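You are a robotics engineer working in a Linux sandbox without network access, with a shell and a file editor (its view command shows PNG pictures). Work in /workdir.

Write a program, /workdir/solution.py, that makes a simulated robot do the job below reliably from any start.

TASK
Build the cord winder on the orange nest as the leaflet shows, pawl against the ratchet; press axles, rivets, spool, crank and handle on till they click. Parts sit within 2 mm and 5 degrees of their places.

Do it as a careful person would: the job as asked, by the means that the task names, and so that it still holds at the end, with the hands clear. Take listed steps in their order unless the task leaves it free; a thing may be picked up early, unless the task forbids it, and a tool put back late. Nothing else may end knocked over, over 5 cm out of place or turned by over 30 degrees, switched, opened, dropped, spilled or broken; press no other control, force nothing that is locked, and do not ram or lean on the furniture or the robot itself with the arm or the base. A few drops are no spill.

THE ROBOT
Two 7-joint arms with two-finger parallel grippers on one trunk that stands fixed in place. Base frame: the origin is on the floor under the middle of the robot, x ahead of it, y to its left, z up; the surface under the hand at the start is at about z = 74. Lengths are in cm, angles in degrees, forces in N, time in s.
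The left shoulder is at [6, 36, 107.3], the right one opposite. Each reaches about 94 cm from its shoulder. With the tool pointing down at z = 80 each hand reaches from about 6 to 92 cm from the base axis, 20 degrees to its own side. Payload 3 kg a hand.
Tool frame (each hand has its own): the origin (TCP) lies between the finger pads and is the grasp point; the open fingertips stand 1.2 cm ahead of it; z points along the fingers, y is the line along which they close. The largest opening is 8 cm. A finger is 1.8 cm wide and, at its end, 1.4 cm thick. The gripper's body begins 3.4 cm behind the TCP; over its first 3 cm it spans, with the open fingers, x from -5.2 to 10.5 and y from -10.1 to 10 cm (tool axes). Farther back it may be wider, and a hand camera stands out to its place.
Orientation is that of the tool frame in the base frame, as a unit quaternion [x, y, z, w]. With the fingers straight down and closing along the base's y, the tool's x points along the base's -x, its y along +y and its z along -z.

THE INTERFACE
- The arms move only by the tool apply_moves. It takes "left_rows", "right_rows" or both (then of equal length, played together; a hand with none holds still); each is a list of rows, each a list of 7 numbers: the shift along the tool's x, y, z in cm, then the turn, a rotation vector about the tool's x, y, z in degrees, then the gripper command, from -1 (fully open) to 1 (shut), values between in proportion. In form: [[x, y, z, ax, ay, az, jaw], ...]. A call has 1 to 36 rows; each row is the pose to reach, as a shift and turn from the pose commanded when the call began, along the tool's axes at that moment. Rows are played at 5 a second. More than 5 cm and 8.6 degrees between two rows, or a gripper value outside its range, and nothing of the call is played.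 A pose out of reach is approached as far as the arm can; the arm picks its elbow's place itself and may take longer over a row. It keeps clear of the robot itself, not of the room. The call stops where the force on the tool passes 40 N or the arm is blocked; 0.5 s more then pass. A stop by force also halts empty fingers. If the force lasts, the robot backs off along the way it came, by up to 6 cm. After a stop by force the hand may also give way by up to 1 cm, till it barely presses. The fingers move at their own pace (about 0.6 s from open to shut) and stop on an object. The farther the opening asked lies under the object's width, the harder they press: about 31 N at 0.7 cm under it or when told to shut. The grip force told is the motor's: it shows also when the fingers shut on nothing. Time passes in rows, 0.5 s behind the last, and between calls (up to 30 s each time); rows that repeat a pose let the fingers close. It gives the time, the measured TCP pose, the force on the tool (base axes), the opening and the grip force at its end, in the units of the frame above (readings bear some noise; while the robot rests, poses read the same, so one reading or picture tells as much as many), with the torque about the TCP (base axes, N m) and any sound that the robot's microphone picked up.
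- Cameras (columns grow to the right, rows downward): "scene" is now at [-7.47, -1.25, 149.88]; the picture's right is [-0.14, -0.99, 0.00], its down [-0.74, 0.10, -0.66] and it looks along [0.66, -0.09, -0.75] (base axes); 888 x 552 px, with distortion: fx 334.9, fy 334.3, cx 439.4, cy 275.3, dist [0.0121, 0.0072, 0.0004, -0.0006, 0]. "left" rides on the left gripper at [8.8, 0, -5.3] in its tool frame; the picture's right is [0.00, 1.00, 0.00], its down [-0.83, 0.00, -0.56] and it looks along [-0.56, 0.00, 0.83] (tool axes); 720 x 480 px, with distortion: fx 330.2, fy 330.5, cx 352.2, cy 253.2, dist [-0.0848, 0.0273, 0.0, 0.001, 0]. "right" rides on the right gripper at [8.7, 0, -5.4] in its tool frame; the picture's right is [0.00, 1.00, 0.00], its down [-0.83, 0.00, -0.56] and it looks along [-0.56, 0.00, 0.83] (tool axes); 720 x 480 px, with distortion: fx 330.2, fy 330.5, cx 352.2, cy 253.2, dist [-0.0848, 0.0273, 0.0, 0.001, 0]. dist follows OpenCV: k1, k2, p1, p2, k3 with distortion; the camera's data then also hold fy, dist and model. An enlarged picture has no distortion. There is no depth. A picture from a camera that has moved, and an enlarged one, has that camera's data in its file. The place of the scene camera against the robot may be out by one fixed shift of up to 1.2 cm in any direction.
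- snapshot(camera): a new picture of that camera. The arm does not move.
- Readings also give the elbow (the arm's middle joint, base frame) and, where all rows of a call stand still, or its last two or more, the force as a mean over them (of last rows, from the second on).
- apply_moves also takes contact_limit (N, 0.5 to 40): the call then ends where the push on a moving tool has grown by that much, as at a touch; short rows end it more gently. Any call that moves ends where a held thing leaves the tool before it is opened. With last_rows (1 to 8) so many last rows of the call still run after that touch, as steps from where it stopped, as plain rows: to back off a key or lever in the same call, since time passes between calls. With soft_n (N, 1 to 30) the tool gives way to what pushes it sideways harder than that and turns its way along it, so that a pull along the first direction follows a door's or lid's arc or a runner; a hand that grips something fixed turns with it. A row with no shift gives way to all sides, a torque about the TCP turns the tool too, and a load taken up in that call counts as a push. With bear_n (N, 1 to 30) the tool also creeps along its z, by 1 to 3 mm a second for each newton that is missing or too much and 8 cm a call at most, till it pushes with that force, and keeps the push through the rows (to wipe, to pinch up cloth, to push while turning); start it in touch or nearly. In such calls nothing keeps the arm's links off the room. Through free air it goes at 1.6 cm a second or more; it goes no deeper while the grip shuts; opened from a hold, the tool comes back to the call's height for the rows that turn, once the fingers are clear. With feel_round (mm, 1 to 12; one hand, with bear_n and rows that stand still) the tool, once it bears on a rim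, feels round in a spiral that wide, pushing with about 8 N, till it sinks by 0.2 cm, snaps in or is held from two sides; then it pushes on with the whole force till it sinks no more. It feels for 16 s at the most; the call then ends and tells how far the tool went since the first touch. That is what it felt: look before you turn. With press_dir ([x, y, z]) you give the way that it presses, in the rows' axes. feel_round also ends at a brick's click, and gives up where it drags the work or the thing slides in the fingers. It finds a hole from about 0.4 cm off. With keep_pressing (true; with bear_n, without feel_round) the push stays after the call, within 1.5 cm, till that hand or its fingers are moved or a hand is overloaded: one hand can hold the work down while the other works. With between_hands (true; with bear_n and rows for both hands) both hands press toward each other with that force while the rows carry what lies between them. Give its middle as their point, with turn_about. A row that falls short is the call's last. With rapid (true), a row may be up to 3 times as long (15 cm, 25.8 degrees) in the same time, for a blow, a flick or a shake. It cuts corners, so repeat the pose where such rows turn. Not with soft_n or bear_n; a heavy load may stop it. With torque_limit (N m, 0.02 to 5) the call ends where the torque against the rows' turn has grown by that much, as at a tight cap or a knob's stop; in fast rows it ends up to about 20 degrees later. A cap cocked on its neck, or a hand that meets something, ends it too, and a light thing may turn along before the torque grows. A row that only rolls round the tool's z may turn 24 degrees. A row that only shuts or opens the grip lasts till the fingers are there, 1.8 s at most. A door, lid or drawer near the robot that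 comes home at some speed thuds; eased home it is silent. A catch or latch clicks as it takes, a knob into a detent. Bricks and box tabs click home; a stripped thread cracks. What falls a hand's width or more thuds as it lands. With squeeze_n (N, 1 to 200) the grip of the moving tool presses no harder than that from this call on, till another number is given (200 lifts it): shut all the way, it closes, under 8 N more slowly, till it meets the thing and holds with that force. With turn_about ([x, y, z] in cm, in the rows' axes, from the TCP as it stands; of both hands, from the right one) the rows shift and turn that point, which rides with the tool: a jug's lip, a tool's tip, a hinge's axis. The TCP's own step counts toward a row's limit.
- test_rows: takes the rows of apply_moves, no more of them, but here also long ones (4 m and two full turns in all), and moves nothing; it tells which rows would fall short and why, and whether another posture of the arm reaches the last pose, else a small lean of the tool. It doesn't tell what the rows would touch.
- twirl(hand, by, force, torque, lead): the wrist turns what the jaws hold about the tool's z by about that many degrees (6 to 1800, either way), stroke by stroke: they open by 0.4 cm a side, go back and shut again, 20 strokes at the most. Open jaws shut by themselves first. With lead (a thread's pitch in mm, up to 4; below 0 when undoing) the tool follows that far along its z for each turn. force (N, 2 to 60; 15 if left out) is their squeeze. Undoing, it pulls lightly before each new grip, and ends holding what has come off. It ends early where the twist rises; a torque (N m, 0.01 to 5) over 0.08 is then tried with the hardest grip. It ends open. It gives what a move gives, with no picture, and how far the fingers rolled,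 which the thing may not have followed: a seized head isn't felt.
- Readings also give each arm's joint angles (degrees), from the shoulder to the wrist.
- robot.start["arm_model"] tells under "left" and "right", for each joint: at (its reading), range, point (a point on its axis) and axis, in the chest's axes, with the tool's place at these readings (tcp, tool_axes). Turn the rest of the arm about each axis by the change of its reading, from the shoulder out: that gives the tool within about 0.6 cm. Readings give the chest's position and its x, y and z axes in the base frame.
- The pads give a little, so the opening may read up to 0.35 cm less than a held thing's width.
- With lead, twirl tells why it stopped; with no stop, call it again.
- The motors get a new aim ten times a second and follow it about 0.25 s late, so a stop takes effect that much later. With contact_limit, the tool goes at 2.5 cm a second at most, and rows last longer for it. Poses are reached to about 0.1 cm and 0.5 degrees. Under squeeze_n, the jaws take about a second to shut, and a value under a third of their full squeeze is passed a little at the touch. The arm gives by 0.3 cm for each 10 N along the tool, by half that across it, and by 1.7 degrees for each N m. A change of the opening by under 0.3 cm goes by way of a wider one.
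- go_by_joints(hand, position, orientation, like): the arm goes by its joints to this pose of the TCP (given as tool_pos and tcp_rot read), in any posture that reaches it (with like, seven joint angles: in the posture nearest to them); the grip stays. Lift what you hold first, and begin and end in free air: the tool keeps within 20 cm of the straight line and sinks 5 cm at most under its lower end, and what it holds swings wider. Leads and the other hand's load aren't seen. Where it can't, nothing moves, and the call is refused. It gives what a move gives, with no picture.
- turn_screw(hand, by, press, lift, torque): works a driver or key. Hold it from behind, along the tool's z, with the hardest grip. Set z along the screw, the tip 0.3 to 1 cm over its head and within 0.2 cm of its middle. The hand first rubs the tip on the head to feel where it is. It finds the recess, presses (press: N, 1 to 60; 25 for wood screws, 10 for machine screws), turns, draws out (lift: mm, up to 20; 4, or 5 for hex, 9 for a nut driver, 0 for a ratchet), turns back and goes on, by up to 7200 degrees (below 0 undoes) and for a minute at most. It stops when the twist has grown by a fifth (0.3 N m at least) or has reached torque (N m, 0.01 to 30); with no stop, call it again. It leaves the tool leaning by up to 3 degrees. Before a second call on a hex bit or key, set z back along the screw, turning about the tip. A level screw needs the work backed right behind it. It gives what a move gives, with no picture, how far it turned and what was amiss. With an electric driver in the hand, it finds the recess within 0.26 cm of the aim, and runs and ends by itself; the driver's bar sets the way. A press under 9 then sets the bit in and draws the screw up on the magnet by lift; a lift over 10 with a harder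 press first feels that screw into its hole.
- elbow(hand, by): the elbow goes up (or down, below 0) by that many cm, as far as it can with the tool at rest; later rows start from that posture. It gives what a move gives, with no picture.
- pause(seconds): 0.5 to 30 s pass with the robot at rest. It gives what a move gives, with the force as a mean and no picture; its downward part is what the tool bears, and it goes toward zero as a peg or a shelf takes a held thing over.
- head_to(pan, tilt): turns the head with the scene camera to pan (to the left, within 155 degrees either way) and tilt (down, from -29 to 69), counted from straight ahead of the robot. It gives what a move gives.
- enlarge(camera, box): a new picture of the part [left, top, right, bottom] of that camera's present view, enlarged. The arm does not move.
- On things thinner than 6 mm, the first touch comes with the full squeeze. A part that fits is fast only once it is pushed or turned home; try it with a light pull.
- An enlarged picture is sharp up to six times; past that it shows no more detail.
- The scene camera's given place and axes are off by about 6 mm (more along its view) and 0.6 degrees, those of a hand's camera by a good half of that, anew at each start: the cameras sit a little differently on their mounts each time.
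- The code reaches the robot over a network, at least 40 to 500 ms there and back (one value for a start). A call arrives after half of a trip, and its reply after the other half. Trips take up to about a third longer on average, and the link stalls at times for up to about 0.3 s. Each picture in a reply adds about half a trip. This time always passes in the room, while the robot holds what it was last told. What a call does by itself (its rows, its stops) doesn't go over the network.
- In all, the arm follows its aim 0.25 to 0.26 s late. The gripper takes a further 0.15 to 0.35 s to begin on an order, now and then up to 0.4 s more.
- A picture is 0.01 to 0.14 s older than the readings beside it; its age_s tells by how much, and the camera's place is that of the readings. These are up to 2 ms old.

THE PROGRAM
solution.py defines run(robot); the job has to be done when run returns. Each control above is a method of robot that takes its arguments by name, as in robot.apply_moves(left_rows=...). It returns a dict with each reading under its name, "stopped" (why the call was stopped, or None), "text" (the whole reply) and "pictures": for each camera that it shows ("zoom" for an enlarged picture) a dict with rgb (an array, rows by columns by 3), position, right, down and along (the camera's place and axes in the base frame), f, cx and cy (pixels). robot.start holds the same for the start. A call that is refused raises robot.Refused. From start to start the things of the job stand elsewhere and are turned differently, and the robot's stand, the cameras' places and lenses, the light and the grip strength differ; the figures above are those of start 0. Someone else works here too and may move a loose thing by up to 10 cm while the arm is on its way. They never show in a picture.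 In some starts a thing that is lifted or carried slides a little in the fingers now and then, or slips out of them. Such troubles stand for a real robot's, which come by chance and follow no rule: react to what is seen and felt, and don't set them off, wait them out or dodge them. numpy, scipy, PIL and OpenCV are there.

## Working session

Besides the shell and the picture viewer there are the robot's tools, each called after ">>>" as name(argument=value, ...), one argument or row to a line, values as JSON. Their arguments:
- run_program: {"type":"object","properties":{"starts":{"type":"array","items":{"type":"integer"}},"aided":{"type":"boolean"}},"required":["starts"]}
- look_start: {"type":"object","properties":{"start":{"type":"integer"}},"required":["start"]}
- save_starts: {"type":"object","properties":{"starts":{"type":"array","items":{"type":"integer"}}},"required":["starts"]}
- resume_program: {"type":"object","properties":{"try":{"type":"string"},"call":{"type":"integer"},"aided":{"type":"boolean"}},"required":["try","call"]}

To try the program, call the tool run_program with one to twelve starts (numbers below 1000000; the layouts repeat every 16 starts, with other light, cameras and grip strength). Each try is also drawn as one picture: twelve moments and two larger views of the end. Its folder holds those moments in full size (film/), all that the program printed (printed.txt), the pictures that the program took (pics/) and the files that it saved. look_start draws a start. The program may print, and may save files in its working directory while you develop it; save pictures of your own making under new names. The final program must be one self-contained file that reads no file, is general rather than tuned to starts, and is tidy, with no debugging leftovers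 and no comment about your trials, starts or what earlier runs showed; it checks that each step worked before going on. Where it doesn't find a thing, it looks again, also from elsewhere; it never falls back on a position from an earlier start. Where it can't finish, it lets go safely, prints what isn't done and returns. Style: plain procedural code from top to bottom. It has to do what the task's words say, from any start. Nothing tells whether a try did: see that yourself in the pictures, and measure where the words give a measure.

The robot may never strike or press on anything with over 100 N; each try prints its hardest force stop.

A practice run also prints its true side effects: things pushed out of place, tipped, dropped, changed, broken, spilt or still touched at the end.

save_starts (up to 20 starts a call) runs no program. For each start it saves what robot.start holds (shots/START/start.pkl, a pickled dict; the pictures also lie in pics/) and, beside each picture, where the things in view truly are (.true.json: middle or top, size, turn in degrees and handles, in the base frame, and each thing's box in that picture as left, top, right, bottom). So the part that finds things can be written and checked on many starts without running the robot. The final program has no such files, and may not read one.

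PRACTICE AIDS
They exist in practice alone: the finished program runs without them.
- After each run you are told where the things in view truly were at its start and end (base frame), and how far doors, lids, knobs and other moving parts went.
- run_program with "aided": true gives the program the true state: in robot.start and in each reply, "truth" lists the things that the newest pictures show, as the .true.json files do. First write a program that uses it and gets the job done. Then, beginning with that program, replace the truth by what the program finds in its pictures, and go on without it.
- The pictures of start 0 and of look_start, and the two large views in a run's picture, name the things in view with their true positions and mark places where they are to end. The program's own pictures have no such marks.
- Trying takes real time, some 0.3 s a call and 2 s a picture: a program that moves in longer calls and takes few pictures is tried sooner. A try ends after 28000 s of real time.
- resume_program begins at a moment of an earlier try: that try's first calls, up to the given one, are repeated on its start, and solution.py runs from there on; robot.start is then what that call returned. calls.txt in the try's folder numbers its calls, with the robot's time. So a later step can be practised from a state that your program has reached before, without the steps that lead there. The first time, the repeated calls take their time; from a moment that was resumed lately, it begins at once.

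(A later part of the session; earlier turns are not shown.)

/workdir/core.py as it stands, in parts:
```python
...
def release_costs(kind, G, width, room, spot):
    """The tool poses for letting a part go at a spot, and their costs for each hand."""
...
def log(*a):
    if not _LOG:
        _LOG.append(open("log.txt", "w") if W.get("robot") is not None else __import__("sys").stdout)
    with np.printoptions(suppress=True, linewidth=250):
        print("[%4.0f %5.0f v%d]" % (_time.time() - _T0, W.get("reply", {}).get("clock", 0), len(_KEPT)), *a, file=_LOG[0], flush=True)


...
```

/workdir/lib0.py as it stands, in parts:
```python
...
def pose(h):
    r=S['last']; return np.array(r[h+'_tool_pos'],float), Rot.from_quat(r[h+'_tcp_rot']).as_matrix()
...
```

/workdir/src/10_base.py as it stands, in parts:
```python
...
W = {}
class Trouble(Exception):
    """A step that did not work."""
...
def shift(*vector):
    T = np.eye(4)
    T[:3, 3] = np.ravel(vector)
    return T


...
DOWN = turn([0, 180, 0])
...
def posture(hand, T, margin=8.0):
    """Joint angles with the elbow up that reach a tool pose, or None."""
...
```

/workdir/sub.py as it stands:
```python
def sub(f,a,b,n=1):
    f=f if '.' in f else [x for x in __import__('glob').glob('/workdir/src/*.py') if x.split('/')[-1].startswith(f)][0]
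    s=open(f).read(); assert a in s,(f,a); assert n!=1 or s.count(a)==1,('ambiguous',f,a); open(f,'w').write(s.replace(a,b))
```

```bash
cd /workdir && cat src/70_assembly.py; cat m.py; cat mock.py runmock.sh
```

```text
# ---------------------------------------------------------------- seating a part

# Each step with its seat in the frame of the case, and the height over the seat at which a part meets its hole or shaft.
STEPS = [("case", (0, 0, 0))] + [("axle", (*at, 0.38)) for at in BOSSES] \
    + [(kind, (*BOSSES[k], 1.23)) for kind, k in (("blue", 0), ("yellow", 2), ("pawl", 3), ("green", 1))] \
    + [("spacer", (*BOSSES[k], 2.53)) for k in (1, 3)] + [("cover", (0, 0, 1.0))] + [("rivet", (*at, 2.7)) for at in POSTS] \
    + [("crank", (*BOSSES[0], 3.85)), ("spool", (*BOSSES[2], 3.85)), ("handle", (BOSSES[0][0], CRANK_PIN[1], 5.45))]
ENTRY = {"case": 0.85, "axle": 0.62, "blue": 2.55, "yellow": 2.55, "green": 2.55, "pawl": 2.55, "spacer": 1.25, "cover": 1.55,
         "rivet": 1.0, "crank": 1.1, "spool": 1.1, "handle": 1.15}
CLICKING = ("axle", "rivet", "crank", "spool", "handle")
PAWL_OUT, PAWL_IN = -9, 1
MESHING_TURNS = {"green": PITCH["green"] * np.array([1, -1, 0.3, 1.3, -0.3, -1.3, 0.5, -0.5, 1.5, -0.7, 0.7]), "pawl": [-3, 3]}


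def seating_pose(part, seat):
    """The best tool pose for seating a held part, or None where its grip does not allow it."""
    T = seat @ spins(np.arange(0, 359, TURN_STEP.get(part["kind"], 15))) @ part["grip"]
    costs = seat_costs(shift(0, 0, 0.15) @ T, part["width"], relief())[part["hand"]]
    log("seating", part["kind"], round(costs.min(), 2))  #DBG
    return T[costs.argmin()] if part["firm"] and costs.min() < 5 else None


def threaded(kind, gap):
    """Whether a part that is so much too high has found its hole or shaft."""
    return gap < ENTRY[kind] - min(0.35, ENTRY[kind] / 4)


def press_home(hand, kind, T):
    """Presses harder and harder till a click, or till a part without one is down; tells how much too high it stays."""
    clicks = W["clicks"]
    for newtons in (16, 23, 30):
        gap = tool(hand)[2, 3] - T[2, 3]
        if W["clicks"] > clicks or (gap < 0.15 and kind not in CLICKING) or (newtons > 16 and not threaded(kind, gap)):
            break
        press(hand, newtons)
    ease(hand)
    return tool(hand)[2, 3] - T[2, 3]


def lower(part, T):
    """Lowers a held part as far as it goes toward its seat, and tells how much too high it stays."""
    hand, kind, clicks = part["hand"], part["kind"], W["clicks"]
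    gap = sink(hand, T)
    if kind in CLICKING and W["clicks"] == clicks and gap < ENTRY[kind] + 0.25 or kind in ("case", "cover") and gap < 0.5:
        gap = press_home(hand, kind, T)
    part["clicked"] = W["clicks"] > clicks
    log("LOWER", kind, round(gap, 2), part["clicked"])  #DBG
    return gap


def lower_again(part, T, rise):
    """Lifts a held part a little and lowers it toward another pose."""
    hand = part["hand"]
    above = shift(0, 0, tool(hand)[2, 3] - T[2, 3] + rise) @ T
    move(hand, shift(0, 0, rise) @ tool(hand), above, step=0.5)
    creep(hand, above, tries=2)
    return lower(part, T)


def mount(part, seat, home):
    """Puts a held part on its seat; it stays in the hand where it does not find its hole or shaft."""
    hand, kind, room = part["hand"], part["kind"], relief()

    def turned(angle, T):
        return seat @ spin(angle) @ inverse(seat) @ T

    T = first = turned(PAWL_OUT * (kind == "pawl"), home)
    hover(hand, shift(0, 0, ENTRY[kind] + 1.2) @ T, room)
    creep(hand, shift(0, 0, ENTRY[kind] + 0.25) @ T, 0.8, tries=3)
    gap = lower(part, T)
    for angle in (0, 180, 60, 240, 120, 300):
        if not part["clicked"] and not threaded(kind, gap) and gap < ENTRY[kind] + 0.25:
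            T = shift(apply(spin(angle), [0.18, 0, 0])) @ first
            gap = lower_again(part, T, 0.3)
    if not part["clicked"] and not threaded(kind, gap):
        move(hand, shift(0, 0, 3) @ tool(hand), step=0.5)
        return
    first = shift((tool(hand) - T)[:3, 3] * [1, 1, 0]) @ T
    for angle in MESHING_TURNS.get(kind, []):
        if 0.2 < gap < 0.75 and room_cost(turned(angle, first)[None] + shift(0, 0, 0.15) - np.eye(4), (part["width"],), room) < 2:
            gap = lower_again(part, turned(angle, first), 0.45)
    ease(hand)
    if kind == "pawl":
        angle = heading(inverse(seat) @ tool(hand) @ inverse(part["grip"]))
        play(hand, [turned((PAWL_IN - angle) * min(k / 6, 1), W["aim"][hand]) for k in range(1, 9)])
    part["felt"] = part["clicked"] if kind in CLICKING else gap < 0.2
    log("MOUNTED", kind, round(gap, 2), part["felt"])  #DBG
    let_go(hand, part["width"] + 0.7)


def push_down(part, seat):
    """Presses on top of a part that sits on its seat but is not home."""
    kind, clicks = part["kind"], W["clicks"]
    height = {"case": 1.0, "crank": 1.6}.get(kind, HEIGHT[kind])
    log("PUSH DOWN", kind)  #DBG
    room, top = relief(), apply(part["pose"], height * UP)
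    poses = np.array([tool_frame(top + (TIP + 0.4) * UP, yaw) for yaw in ANY])
    costs = seat_costs(poses, 0, room)
    hand = min(SIDE, key=lambda name: costs[name].min())
    part["pushed"], T = True, poses[costs[hand].argmin()]
    if costs[hand].min() == np.inf:
        return
    hover(hand, T, room)
    set_jaws(hand, 0)
    creep(hand, T, 0.8, tries=2)
    T[2, 3] = seat[2, 3] + height + TIP
    sink(hand, T)
    gap = press_home(hand, kind, T) if W["clicks"] == clicks else 0
    part["pose"][2, 3] = seat[2, 3] + gap
    part["felt"] = W["clicks"] > clicks if kind in CLICKING else gap < 0.15
    move(hand, shift(0, 0, 3) @ tool(hand), step=0.7)


def accept(part, pose, views):
    """Counts a part as seated, keeps the pictures for later comparison, and measures anew where the case is."""
    part["seat"] = inverse(W["case"]) @ pose
    case = next(part for part in W["parts"] if part["kind"] == "case")
    W["before"] = [{key: value for key, value in view.items() if key != "change"} for view in views]
    fine = fine_patches(case, middle_of(case), W["before"])
    found = fit("case", W["case"], fine, (0.2,) + FINE, FLAT, True)
    log("CASE", np.round((inverse(W["nest"]) @ found)[:3, 3], 3), round(heading(inverse(W["nest"]) @ found), 2), round(merit("case", found, fine), 2), round(crispness("case", found, fine), 2), versus_truth("case", found))  #DBG
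    if np.linalg.norm((found - W["nest"])[:2, 3]) < 0.35:
        W["case"] = found
    for part in W["parts"]:
        if "seat" in part:
            part["pose"] = W["case"] @ part["seat"]


def nominal(part, seat):
    """The pose that a part has on a seat; a round one may have any turn."""
    return seat @ spin(heading(inverse(seat) @ part["pose"]) * (part["kind"] in ROUND))


def sits(part, seat, views):
    """Whether the pictures of the nest show a part on its seat."""
    kind, start = part["kind"], nominal(part, seat)
    fine = fine_patches(part, apply(start, MIDDLE[kind]), views)
    pose = fit(kind, start, fine, (0.3, 0.2) + FINE, LEVEL, True)
    part["fine"] = fine; log("SITS", kind, np.round((inverse(start) @ pose)[:3, 3], 2), round(heading(inverse(start) @ pose), 1), "agree %.2f crisp %.2f" % (agreement(kind, pose, fine), crispness(kind, pose, fine)), versus_truth(kind, pose)); record("seat", part, pose, len(views))  #DBG
    return part.get("felt", False)


# ---------------------------------------------------------------- the job

def loose_parts():
    return [part for part in W["parts"] if "seat" not in part and part["pose"] is not None]


def hands_clear():
    for hand in sorted(SIDE, key=lambda name: -tool(name)[2, 3]):
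        park(hand, go if "ground" in W else travel)


def search_bench():
    """Looks for the parts whose places are not known, in turn on the nest and over the whole bench."""
    W["searches"] += 1
    if "before" in W and W["searches"] % 2:
        find_parts(nest_views())
    else:
        hands_clear()
        views = survey()
        for part in loose_parts():
            if "before" not in W or not on_nest(part):
                part["pose"] = None
        if "board" not in W:
            set_white(views)
            find_leaflet(views)
            map_ground()
        find_parts(views)
    log("FOUND", " ".join(p["kind"] + (" MISSING" if p["pose"] is None else " %.2f" % p["score"]) for p in W["parts"] if "seat" not in p))  #DBG


def locate(part, views):
    """Measures a loose part, and tells whether it is where it was thought to be."""
    pose, score = measure(part, views)
    log("LOCATE", part["kind"], round(score, 2), np.round(pose[:3, 3], 2), round(tilt_of(pose)), versus_truth(part["kind"], pose)); record("near", part, pose, len(views))  #DBG
    part.update(pose=pose if score > (0.25 if "change" in views[0] else 0.4) else None, felt=False)
    return part["pose"] is not None


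def make_room(part):
    """Pulls out a part that cannot be gripped where it lies, or takes up the nearest other part."""
    plan = part["kind"] == "cover" and not on_nest(part) and plan_dragging(part)
    if plan:
        return drag(part, plan)
    own = apply(part["pose"], SKIN[part["kind"]])
    gaps = [(gap_between(own, apply(other["pose"], SKIN[other["kind"]])), other) for other in loose_parts() if other is not part]
    for gap, other in sorted(gaps, key=lambda entry: entry[0] + 2 * entry[1]["lifts"]):
        if gap + 2 * other["lifts"] < 6 and plan_shifting(other, relief(other), 14) and locate(other, close_views(other)):
            plan = plan_shifting(other, relief(other), 14)
            if plan:
                return pick(other, plan)
    raise Trouble(f"the {part['kind']} cannot be gripped where it lies")


def take_up(part, seat):
    """Takes a part up for a seat or, with none, to set it aside."""
    room = relief(part)
    plan = seat is not None and (plan_direct(part, seat, room) or plan_shifting(part, room, 6) or plan_handover(part, seat, room))
    plan = plan or plan_shifting(part, room, 14)
    if plan:
        pick(part, plan)
    else:
        make_room(part)


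def deliver(part, seat):
    """Brings a held part nearer to a seat or, with none, sets it aside."""
    examine(part)
    home = None if seat is None else seating_pose(part, seat)
    if home is not None and part.setdefault("misses", 0) % 3 < 2:
        part["misses"] += 1
        return mount(part, seat, home)
    part["misses"] = 0
    stands = release_pose(part["kind"], part["grip"], part["width"])[0] < 6
    if seat is None or stands or not hand_over(part, seat):
        set_down(part)


def advance(kind, at):
    """Does the next thing that a step needs, and tells whether the step is done."""
    loose = loose_parts()
    carried = [part for part in loose if "hand" in part]
    wanted = [part for part in loose if part["kind"] == kind]
    lost = sum(part["pose"] is None for part in W["parts"])
    if not carried and (not wanted or lost and W["searches"] < 2):
        search_bench()
        return False
    seat = W["case"] @ shift(at)
    blocking = [part for part in loose if on_nest(part)]
    part = min(carried or blocking or wanted,
               key=lambda part: (not part.get("felt"), part["kind"] == kind, np.linalg.norm(middle_of(part) - seat[:3, 3])))
    if carried:
        deliver(part, seat if part["kind"] == kind and not any(other is not part for other in blocking) else None)
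        return False
    views = nest_views() if blocking and ("before" in W or part.get("felt")) else close_views(part)
    if blocking and part["kind"] == kind and sits(part, seat, views):
        accept(part, nominal(part, seat), views)
        return True
    if locate(part, views):
        offset = (inverse(seat) @ part["pose"])[:3, 3]
        if part["kind"] == kind and np.linalg.norm(offset[:2]) < 0.3 and tilt_of(part["pose"]) < 10 \
                and offset[2] < ENTRY[kind] and not part.get("pushed", True):
            push_down(part, seat)
        else:
            take_up(part, seat if part["kind"] == kind else None)
    return False


def recover():
    """Draws both hands back from whatever they were at."""
    wait()
    for hand in SIDE:
        W["aim"][hand] = tool(hand)
        if gap_between(*(apply(tool(name), gripper_skin(width_of(name))) for name in SIDE)) < 3:
            move(hand, tool(hand) @ shift(0, 0, -5), step=0.7)
    for hand in SIDE:
        if tool(hand)[2, 3] < W["table"] + 14:
            move(hand, shift(0, 0, 5) @ tool(hand), step=0.7)


def install(kind, at):
    """Carries out one step, with new tries after whatever goes wrong."""
    W["searches"], troubles = 0, []
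    for _ in range(45):
        try:
            if troubles and troubles[-1] is not None:
                recover()
            troubles.append(None)
            if advance(kind, at):
                return
        except Exception as trouble:
            log("TROUBLE", repr(trouble), "" if isinstance(trouble, Trouble) else __import__("traceback").format_exc())  #DBG
            troubles.append(trouble)
        if W["searches"] > 7 or sum(trouble is not None for trouble in troubles) > 6:
            break
    raise Trouble(next((str(trouble) for trouble in troubles[::-1] if trouble), f"the {kind} is lost or does not go in"))


def prepare():
    W["nest"] = W["case"] = calibrate(find_nest())
    W["table"] = W["nest"][2, 3] - PLATE
    W["parts"] = [{"kind": kind, "pose": None, "lifts": 0} for kind in COUNT for _ in range(COUNT[kind])]


def finish():
    """Sets down whatever is still held and takes both hands clear."""
    for action in [recover] + [lambda part=part: set_down(part) for part in loose_parts() if "hand" in part] + [hands_clear]:
        try:
            action()
        except Exception as trouble:
            print(f"While clearing the hands: {trouble}.")


def run(robot):
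    begin(robot)
    left = list(STEPS)
    try:
        prepare()
        while left:
            install(*left[0])
            left.pop(0)
        print("The cord winder is built.")
    except Exception as trouble:
        print(f"Stopped: {trouble}. Not fitted: {', '.join(kind for kind, _ in left)}.")
    finish()
import resource
def main():
    if "nest" not in W:
        prepare()
        log("nest", W["nest"][:3, 3], heading(W["nest"]))
    for k, step in enumerate(STEPS):
        if k < W.get("done", 0): continue
        install(*step)
        W["done"] = k + 1
        dump("s%d" % k)
        log("RSS", resource.getrusage(resource.RUSAGE_SELF).ru_maxrss // 1024, "cpu", round(_time.process_time()))
    print("ALL DONE")

def run(robot):
    begin(robot)
    guarded(main)
    finish()
"""Kinematic mock: runs the whole state machine on a layout without physics or pictures."""
from dev import *
import sys,copy,traceback
C=core
class Mock:
    class Refused(Exception): pass
    def __init__(s,start):
        s.start=start; s.T={}; s.j={}; s.w={h:8. for h in SIDE}; s.n=0; s.heard=''; s.truth=None; s.obj={h:0 for h in SIDE}
        for h in SIDE:
            s.T[h]=tool_frame([44,38*SIDE[h],104]); s.j[h]=posture(h,s.T[h])
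    def reply(s):
        s.n+=1; r={'stopped':None,'clock':s.n,'heard':s.heard}; s.heard=''
        for h in SIDE:
            r.update({h+'_tool_pos':s.T[h][:3,3].copy(),h+'_tcp_rot':Rotation.from_matrix(s.T[h][:3,:3]).as_quat(),h+'_force':[0,0,0],h+'_grip_width':s.w[h],h+'_joint angles':s.j[h]})
        return r
    def check(s,h,T,what):
        room=s.room; pts=apply(T,gripper_skin(s.w[h]))
        hr=headroom(pts,room); g=gap_between(pts[::2],apply(s.T[OTHER[h]],gripper_skin(s.w[OTHER[h]]))[::2])
        if hr<-0.05 and not s.__dict__.get('touch'): say('!! HIT',what,h,np.round(T[:3,3],1),round(hr,2))
        if g<0.15: say('!! HANDS',what,h,round(g,2))
    def apply_moves(s,left_rows=None,right_rows=None,**o):
        h='left' if left_rows else 'right'; rows=left_rows or right_rows; T0=s.T[h]; prev=np.zeros(6)
        s.room=relief(s.__dict__.get('target'),[0.0])[0.0]
        for r in rows:
            if np.linalg.norm(np.array(r[:3])-prev[:3])>5 or np.linalg.norm(rotation_of(inverse(turn(prev[3:]))@turn(r[3:6])))>8.6: raise s.Refused('row too long')
            prev=np.array(r[:6]); T=T0@shift(r[:3])@turn(r[3:6]); s.w[h]=max((1-r[6])*4,s.obj[h] if r[6]>0.99 else 0); s.check(h,T,'row')
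        j=posture(h,T,0)
        if j is None: say('!! ROW OUT OF REACH',h,np.round(T[:3,3],1))
        else: s.j[h]=j
        s.T[h]=T; return s.reply()
    def go_by_joints(s,hand,position,orientation,like):
        T=shift(position); T[:3,:3]=Rotation.from_quat(orientation).as_matrix(); s.room=relief(None,[0.0])[0.0]
        for q in np.linspace(s.j[hand],like,8)[1:]: s.check(hand,arm_frames(hand,q)[0],'travel')
        s.T[hand]=T; s.j[hand]=np.array(like); return s.reply()
    def pause(s,seconds): return s.reply()
OUT=[]
def say(*a):
    t=' '.join(map(str,a))
    if not OUT or OUT[-1][:14]!=t[:14] or t[0]!='!': OUT.append(t)
def lg(*a):
    if a[0] in('PICK',) and sum(o.startswith(a[1]+':') for o in OUT)>4+2*COUNT[a[1]]: say('LOOP'); pickle.dump({k:v for k,v in W.items() if k!='ground'},open(f'/tmp/trouble{os.getpid()}.pkl','wb')); raise SystemExit
    if a[0] in('PICK',): say(a[1]+':'+a[2][0]+'%.1f'%a[4]+('/%d'%a[8] if a[8] else ''))
    elif a[0] in('SET DOWN',): say('down%.1f'%a[2])
    elif a[0]=='TROUBLE': say(*a,[f.name for f in traceback.extract_tb(sys.exc_info()[2])][2:]); pickle.dump({k:v for k,v in W.items() if k!='ground'},open(f'/tmp/trouble{os.getpid()}.pkl','wb')); raise SystemExit(' '.join(OUT))
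    elif a[0] in('HANDOVER','DRAG','PUSH DOWN','REFUSED'): say(*a)
C.log=lg; C.log_hand=C.record=C.keep=lambda *a:None; C.versus_truth=lambda *a:''
C.shoot=lambda cam,*a:{'hands':[(tool(cam),0)],'camera':cam}
C.mark_change=lambda *a:None
C.still_there=lambda *a:True
def measure(part,views):
    p=part['pose']; k=part['kind']
    if 'dropped' in part:
        del part['dropped']
        if not on_nest(part): p=settled(k,p)
    if k in ROUND:
        p=p@spin(np.random.rand()*360)
        p=squared(p)
        if k in TOOTHED: p=p@spin((np.random.rand()-.5)*PITCH[k])
    return p,1
C.measure=measure
C.pose_in_hand=lambda part,views:(views[0]['hands'][0][0]@inverse(part['grip']),1)
C.sits=lambda part,seat,views:part.get('felt',False)
def accept(part,pose,views): part['seat']=inverse(W['case'])@pose; part['pose']=pose; W['before']=[]
C.accept=accept
def sink(hand,T):
    play(hand,[T]); p=held(hand)
    if not p or p['kind'] in CLICKING: W['clicks']+=1
    return 0
C.sink=sink
_pick,_let,_sg,_drag=C.pick,C.let_go,C.second_grip,C.drag
def pick(part,plan):
    W['robot'].obj[plan['hand']]=plan['width']; W['robot'].target=part; _pick(part,plan); W['robot'].target=None
def let_go(hand,o):
    p=held(hand); W['robot'].target=p; W['robot'].obj[hand]=0
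    if p: p['dropped']=1
    _let(hand,o); W['robot'].target=None
def second_grip(G,*a):
    r=_sg(G,*a)
    for h in SIDE:
        if held(h): W['robot'].obj[OTHER[h]]=r[2]
    return r
def drag(part,plan):
    W['robot'].obj={h:0 for h in SIDE}; W['robot'].target=part; r=_drag(part,plan); W['robot'].target=None; return r
C.pick,C.let_go,C.second_grip,C.drag=pick,let_go,second_grip,drag
def nobench(): W['searches']+=1
C.search_bench=nobench
def setup(s):
    W.clear(); W.update(pickle.load(open(f'pics/W{s}.pkl','rb'))); map_ground()
    for p in W['parts']: p['lifts']=0
    for p in W['parts']:
        if p['kind']=='spacer' and s in(13,15) and np.linalg.norm(middle_of(p)[:2]-({13:[73,28.5],15:[53.6,10.4]}[s]))<1:
            p['pose']=shift(*{13:[73,28.5],15:[53.6,10.4]}[s],W['table']+0.6)@spin({13:0,15:90}[s])@turn([90,0,0])@shift(0,0,-0.4)
        if p['kind']=='case' and s==6: p['pose']=p['pose']@spin(180)
    R=W['robot']=Mock(None); W.update(reply=R.reply(),clicks=0,searches=0,case=W['nest'],opening={h:8. for h in SIDE}); W['aim']={h:tool(h) for h in SIDE}
    return R
if __name__=='__main__':
  for s in map(int,sys.argv[1:]):
    R=setup(s); t=time.time(); del OUT[:]
    try:
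        for st in STEPS: install(*st); say('|')
        finish()
    except Exception as e: say('FAILED',repr(e))
    except SystemExit: say('/tmp/trouble%d.pkl'%os.getpid())
    print(s,f'{time.time()-t:.0f}s',R.n,' '.join(OUT),flush=True)
#!/bin/bash
# runmock.sh layouts... (two at a time), output in /tmp/mock.txt
rm -f /tmp/mock.txt; echo "$@" | tr ' ' '\n' | OMP_NUM_THREADS=1 OPENBLAS_NUM_THREADS=1 xargs -P2 -I{} sh -c 'timeout 500 python3 mock.py {} >> /tmp/mock.txt 2>&1'
```

```bash
cd /workdir && cat sub.py lg.sh build.py dbg.py dev.py; nproc; free -g
```

```text
def sub(f,a,b,n=1):
    f=f if '.' in f else [x for x in __import__('glob').glob('/workdir/src/*.py') if x.split('/')[-1].startswith(f)][0]
    s=open(f).read(); assert a in s,(f,a); assert n!=1 or s.count(a)==1,('ambiguous',f,a); open(f,'w').write(s.replace(a,b))
#!/bin/bash
# lg.sh run [pattern-to-exclude]
grep -v "play\|travel\|merits\|swung\|seating\|still there\|ends \|bores${2:+\\|$2}" runs/$1/log.txt | cut -c7-190 | sed 's/  */ /g'
import sys,glob,re
# build.py [main.py] -> dev solution.py + core.py ; build.py final -> clean solution.py
src=''.join(open(f).read() for f in sorted(glob.glob('/workdir/src/*.py')))
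open('/workdir/core.py','w').write(src+open('/workdir/dbg.py').read())
if len(sys.argv)>1 and sys.argv[1]=='final':
    open('/workdir/solution.py','w').write(''.join(l for l in src.splitlines(True) if '#DBG' not in l))
elif len(sys.argv)>1 and sys.argv[1]=='core':
    pass
else:
    open('/workdir/solution.py','w').write(src+open('/workdir/dbg.py').read()+('\n\n'+open(sys.argv[1]).read() if len(sys.argv)>1 else ''))


# ---------------------------------------------------------------- debug (dev build only)
import pickle as _pickle, time as _time, os as _os
_T0 = _time.time()
_KEPT = []
_LOG = []


def log(*a):
    if not _LOG:
        _LOG.append(open("log.txt", "w") if W.get("robot") is not None else __import__("sys").stdout)
    with np.printoptions(suppress=True, linewidth=250):
        print("[%4.0f %5.0f v%d]" % (_time.time() - _T0, W.get("reply", {}).get("clock", 0), len(_KEPT)), *a, file=_LOG[0], flush=True)


def extra(reply):
    known = ("left", "right", "chest", "head", "clock", "stopped", "text", "truth", "pictures")
    return {k: v for k, v in reply.items() if not k.startswith(known)} or ""


def keep(view):
    _KEPT.append({k: v for k, v in view.items() if k != "rgb"})
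    _pickle.dump((_KEPT, W["camera"]), open("views.pkl", "wb"))


class Counted:
    def __init__(s, robot, n=0):
        s.robot, s.n, s.start, s.Refused, s.truth = robot, n, robot.start, robot.Refused, robot.start.get("truth")

    def __getattr__(s, k):
        def call(**kw):
            r = getattr(s.robot, k)(**kw)
            s.n += 1
            s.truth = r.get("truth") or s.truth
            return r
        return call


def dump(name):
    log("CHECKPOINT", name, "call", W["robot"].n)
    _pickle.dump({**{k: v for k, v in W.items() if k not in ("robot", "views", "ground")}, "calls": W["robot"].n}, open(name + ".pkl", "wb"))


def restore(robot, path):
    W.clear()
    W.update(_pickle.load(open(path, "rb")))
    W["robot"] = Counted(robot, W["calls"])
    if "board" in W: map_ground()


_NAME = {'white gear case': 'case', 'clear gear cover': 'cover', 'blue drive gear': 'blue', 'green idler gear': 'green', 'yellow ratchet gear': 'yellow', 'long black pawl': 'pawl', 'brass spacer': 'spacer', 'steel axle': 'axle', 'black push rivet': 'rivet'}


def versus_truth(kind, pose):
    t = getattr(W.get("robot"), "truth", None)
    if not t: return ""
    P = np.vstack(SHAPE[kind]); c = apply(pose, (P.min(0) + P.max(0)) / 2)
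    ths = [x for x in (t["things"] if isinstance(t, dict) else t) if _NAME.get(x["name"]) == kind]
    if not ths: return ""
    th = min(ths, key=lambda x: np.linalg.norm(c - x["centre"]))
    return f"TRUTH d {np.round(c - th['centre'], 2)} tilt {tilt_of(pose):.1f}/{th['tilt']} yaw {heading(pose):.1f}/{th['yaw']}"


def overlay(v, kind, pose, pieces=None, size=240):
    k = size / v['rgb'].shape[1]
    im = cv2.resize(np.ascontiguousarray((255 * (v['rgb'] / 255.) ** 0.75).astype(np.uint8)), None, fx=k, fy=k, interpolation=cv2.INTER_CUBIC)
    lk = cv2.resize(np.dstack([np.uint8(127 + 127 * v['like'])] * 3), None, fx=k, fy=k, interpolation=cv2.INTER_NEAREST)
    if pose is not None:
        _, px, _, _ = outline(v, pieces or SHAPE[kind], pose, 300)
        for p in (px + 0.5) * k - 0.5:
            for a in (im, lk): cv2.circle(a, (int(p[0] * 16), int(p[1] * 16)), 8, (255, 0, 255), -1, shift=4)
    return im, lk


def record(tag, part, pose, n):
    """Saves the state and an overlay of a measurement."""
    fine = part.pop("fine", None)
    name = f"o{len(_KEPT):03d}_{tag}_{part['kind']}"
    _pickle.dump(({k: v for k, v in W.items() if k not in ("robot", "ground") and (k != "before" or on_nest(part) and tag != "hand")}, [p is part for p in W["parts"]].index(True), len(_KEPT) - n, len(_KEPT), pose), open(name + ".pkl", "wb"))
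    if fine:
        o = [overlay(v, part["kind"], pose, TOOTHED.get(part["kind"]), 300) for v in fine]
        cv2.imwrite(name + ".jpg", np.hstack([x[0] for x in o] + [x[1] for x in o])[..., ::-1])


def log_hand(part, pose, score, views):
    T = views[0]["hands"][0][0]; old = T @ inverse(part["grip"]); m = MIDDLE[part["kind"]]
    log("IN HAND", part["kind"], "score", round(score, 2), "moved(tool)", np.round(T[:3, :3].T @ (apply(pose, m) - apply(old, m)), 3), np.round(T[:3, :3].T @ rotation_of(pose @ inverse(old)), 1), versus_truth(part["kind"], pose))
    record("hand", part, pose, len(views))


def guarded(f):
    try:
        f()
    except Exception:
        import traceback
        t = traceback.format_exc(); log(t); print(t[-400:]); dump("crash")
import pickle,glob,os,json,time
import core
from core import *
np.set_printoptions(suppress=True,linewidth=170,precision=3)
def rundir(n,s=None):
    return sorted(glob.glob(f'/workdir/runs/{int(n):03d}_start'+('*' if s is None else str(s))))[0]
def load(n,s=None,name='W'):
    d=rundir(n,s)
    V,cam=pickle.load(open(d+'/views.pkl','rb'))
    W.clear()
    if os.path.exists(f'{d}/{name}.pkl'): W.update(pickle.load(open(f'{d}/{name}.pkl','rb')))
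    W['camera']=cam
    fs=sorted(glob.glob(d+'/pics/*zoom.png'),key=lambda f:int(os.path.basename(f).split('_')[0]))[-len(V):]
    for v,f in zip(V,fs):
        v['file']=f; correct(v)
        if 'hands' not in v and 'opening' in v:
            if 'tool' not in v: v['tool']=v['given']@inverse(LENS); v['tool'][:3,3]=v['tcp']
            v['hands']=[(v['tool'],v['opening'])]
    for c in cam.values(): c.setdefault('white',np.ones(3))
    W.setdefault('parts',[])
    return Lazy(V)
class Lazy(list):
    def __getitem__(s,i):
        r=list.__getitem__(s,i)
        for v in (r if isinstance(r,list) else [r]):
            if 'rgb' not in v: v['rgb']=cv2.imread(v['file'])[...,::-1].copy()
        return r
def truth(s):
    th={}
    for c in ['scene','left','right']:
        for t in json.load(open(f'/workdir/shots/{s%16}/pics/000_{c}.true.json'))['things']: th[(t['name'],tuple(t['centre']))]=t
    return list(th.values())
def show(ims,nc=3,w=480,name='a'):
    ims=[cv2.resize(np.ascontiguousarray(i),(w,int(i.shape[0]*w/i.shape[1])),interpolation=cv2.INTER_AREA if i.shape[1]>w else cv2.INTER_CUBIC) for i in ims]
    ims=[np.dstack([i]*3) if i.ndim==2 else i for i in ims]
    h=max(i.shape[0] for i in ims); ims=[np.pad(i,((0,h-i.shape[0]),(0,0),(0,0))) for i in ims]
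    while len(ims)%nc: ims.append(ims[0]*0)
    cv2.imwrite(f'/workdir/pics/{name}.png',np.vstack([np.hstack(ims[i:i+nc]) for i in range(0,len(ims),nc)])[...,::-1])
def survey_data(s):
    s%=16
    V=load(11 if s in (0,1,2,3,5,6,7) else 12,s)
    return V[W['n0']:]
def gridview(v,fr,half,cell=0.008,gain=1.0,gamma=0.7,step=0.5):
    rgb,seen,pts=top_view(v,fr,half,cell)
    im=(255*np.clip(rgb/255.*gain,0,1)**gamma).astype(np.uint8)[::-1].copy()
    H,Wd=im.shape[:2]; ov=im.copy()
    for x in np.arange(-20,20,step):
        c=int(round((x+half[0])/cell)); r=H-1-int(round((x+half[1])/cell))
        cv2.line(ov,(c,0),(c,H),(0,255,255),1); cv2.line(ov,(0,r),(Wd,r),(0,255,255),1)
    im=cv2.addWeighted(im,0.65,ov,0.35,0)
    for x in np.arange(-20,20,step):
        c=int(round((x+half[0])/cell)); r=H-1-int(round((x+half[1])/cell))
        if abs(x/step/2-round(x/step/2))<0.01:
            cv2.putText(im,'%g'%x,(c+2,H-5),0,0.5,(255,255,0),1); cv2.putText(im,'%g'%x,(2,r-2),0,0.5,(255,255,0),1)
    return im
def facing(v,p):
    d=unit(np.r_[(p-v['T'][:3,3])[:2],0]); fr=shift(p); fr[:3,:3]=np.c_[np.cross(d,UP),UP,-d]; return fr
def overlay(v,kind,pose,pieces=None,size=240):
    k=size/v['rgb'].shape[1]
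    im=cv2.resize(np.ascontiguousarray((255*(v['rgb']/255.)**0.75).astype(np.uint8)),None,fx=k,fy=k,interpolation=cv2.INTER_CUBIC)
    lk=cv2.resize(np.dstack([np.uint8(127+127*v['like'])]*3),None,fx=k,fy=k,interpolation=cv2.INTER_NEAREST)
    if pose is not None:
        _,px,_,_=outline(v,pieces or SHAPE[kind],pose,400)
        for p in (px+0.5)*k-0.5:
            for a in (im,lk): cv2.circle(a,(int(p[0]*16),int(p[1]*16)),8,(255,0,255),-1,shift=4)
    return im,lk
def survey_state(s):
    V=survey_data(s); W.update(pickle.load(open(f'pics/W{s}.pkl','rb')))
    return V
def state(n,name):
    """Loads a recorded measurement: returns part, views, pose."""
    d=rundir(n); f=sorted(glob.glob(f'{d}/{name}*.pkl'))[0]
    V=load(n); w,i,a,b,pose=pickle.load(open(f,'rb')); W.clear(); W.update(w); map_ground()
    return W['parts'][i],V[a:b],pose
def ckpt(run,name):
    W.clear(); W.update(pickle.load(open(f'/workdir/runs/{run}/{name}.pkl','rb'))); map_ground()
def rstate(run,name):
    n,s=run.split('_start'); f=sorted(glob.glob(f'/workdir/runs/{run}/{name}*.pkl'))[0]
    V=load(n,s); w,i,a,b,pose=pickle.load(open(f,'rb')); W.clear(); W.update(w); map_ground()
    return W['parts'][i],V[a:b],pose
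2
               total        used        free      shared  buff/cache   available
Mem:               3           0           3           0           0           3
Swap:              0           0           0
```

```bash
cd /workdir && python3 - <<'E'
from sub import sub
sub('50','''def pick_costs(part, grip, room):''','''def cheapest(hand, poses, costs, bound=np.inf):
    """The cost and the pose of the cheapest of some tool poses that an arm can take and draw back from."""
    for k in np.argsort(costs)[:8]:
        if costs[k] < bound and all(posture(hand, shift(0, 0, rise) @ poses[k], 5) is not None for rise in (0, 6)):
            return costs[k], poses[k]
    return np.inf, None


def pick_costs(part, grip, room):''')
sub('50','''                    cost = costs[k] + release_costs(kind, grip["G"][k], grip["width"], room, spot)[1][hand].min()
''','''                    poses, releases = release_costs(kind, grip["G"][k], grip["width"], room, spot)
                    cost = costs[k] + cheapest(hand, poses, releases[hand], best["cost"] - costs[k])[0]
''')
sub('60','''    T = poses[costs[hand].argmin()]
    log("SET DOWN", part["kind"], round(costs[hand].min(), 2), np.round(T[:3, 3], 1))  #DBG
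''','''    cost, T = cheapest(hand, poses, costs[hand])
    if T is None:
        raise Trouble(f"there is no place to set the {part['kind']} down")
    log("SET DOWN", part["kind"], round(cost, 2), np.round(T[:3, 3], 1))  #DBG
''')
sub('60','''                cost = costs[hand].min() - 2 * length + 0.5 * end * pose[:3, 0] @ W["board"][:3, 1]
                if length >= 2 and cost < best["cost"]:
                    best = dict(cost=cost, hand=hand, T=T[costs[hand].argmin()], end=end, length=length, away=away)
''','''                cost, start = cheapest(hand, T, costs[hand] - 2 * length + 0.5 * end * pose[:3, 0] @ W["board"][:3, 1], best["cost"])
                if length >= 2 and cost < best["cost"]:
                    best = dict(cost=cost, hand=hand, T=start, end=end, length=length, away=away)
''')
sub('70','''    return T[costs.argmin()] if part["firm"] and costs.min() < 5 else None''','''    return cheapest(part["hand"], T, costs, 5)[1] if part["firm"] else None''')
sub('70','''    part["pushed"], T = True, poses[costs[hand].argmin()]
    if costs[hand].min() == np.inf:
        return
''','''    part["pushed"], T = True, cheapest(hand, poses, costs[hand])[1]
    if T is None:
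        return
''')
E
python3 build.py core && timeout 560 ./runmock.sh 1 2 11 12; cat /tmp/mock.txt
```

```text
2 115s 957 spool:r7.6/4 down7.2 case:l1.3 down0.0 case:l1.1 | axle:l0.5 | axle:l0.5 | axle:l0.5 | axle:l0.6 | blue:r1.0 | yellow:r0.9 | pawl:l2.1/15 | green:l1.2 | spacer:l2.1 | spacer:r2.1 | DRAG 1 3.5 right [ 86.7 -16.7  77.3] [ 0.39 -0.01 -0.92] cover:r1.4 down0.0 cover:r0.5 | rivet:l1.5 | rivet:r1.7 | rivet:l1.5 | rivet:l3.8/45 down1.3 rivet:r1.5 | crank:r1.3 | spool:l2.0 HANDOVER spool 1.27 4.4 | handle:l0.6 |
1 118s 975 spacer:l1.5 down0.2 green:r1.1 down0.0 case:l1.2 down0.0 case:r1.1 | axle:l0.5 | axle:r0.5 | axle:l0.5 | axle:l0.5 | blue:l0.9 | yellow:r0.9 | pawl:l2.2 | green:l1.1 | spacer:l2.1 | spacer:l2.1 | DRAG 1 4.5 right [82.  -2.7 77.1] [ 0.34  0.   -0.94] cover:r1.0 | rivet:l3.5/1 HANDOVER rivet 2.27 1.28 | rivet:r2.0 | rivet:l1.5 | rivet:l2.2/15 | crank:r4.5/15 down2.6 crank:l1.5 | spool:r0.5 | handle:r1.0/15 |
12 63s 694 green:r1.5/15 down0.2 case:l1.2 down0.0 case:r1.1 | axle:l0.5 | axle:l0.5 | axle:l0.4 | axle:l0.5 | blue:r1.0 | yellow:r1.0/13 | pawl:l2.3 | green:l1.2 | spacer:l3.0/15 | spacer:l2.1 | cover:l2.0/15 | rivet:l1.6 | rivet:l1.5 | rivet:l1.5 | TROUBLE Trouble('the rivet cannot be gripped where it lies')  ['take_up', 'make_room'] /tmp/trouble12601.pkl
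11 88s 869 case:l1.7/15 down0.2 case:r1.1 | axle:r4.5/11 HANDOVER axle 1.73 0.6 | axle:l4.4/6 HANDOVER axle 1.13 0.6 | axle:r0.5 | axle:l1.0/15 | blue:r0.8 | yellow:r0.9 | pawl:l3.5/15 | green:r1.2 | spacer:l2.3 | spacer:l4.4/30 | cover:r1.9/15 | rivet:r1.6 | rivet:r1.7 | rivet:l1.6 | rivet:l2.4/15 | crank:r1.2 | spool:r1.0/15 | handle:l0.7 |
```

```bash
cd /workdir && python3 build.py m.py
```

```text
(no output)
```

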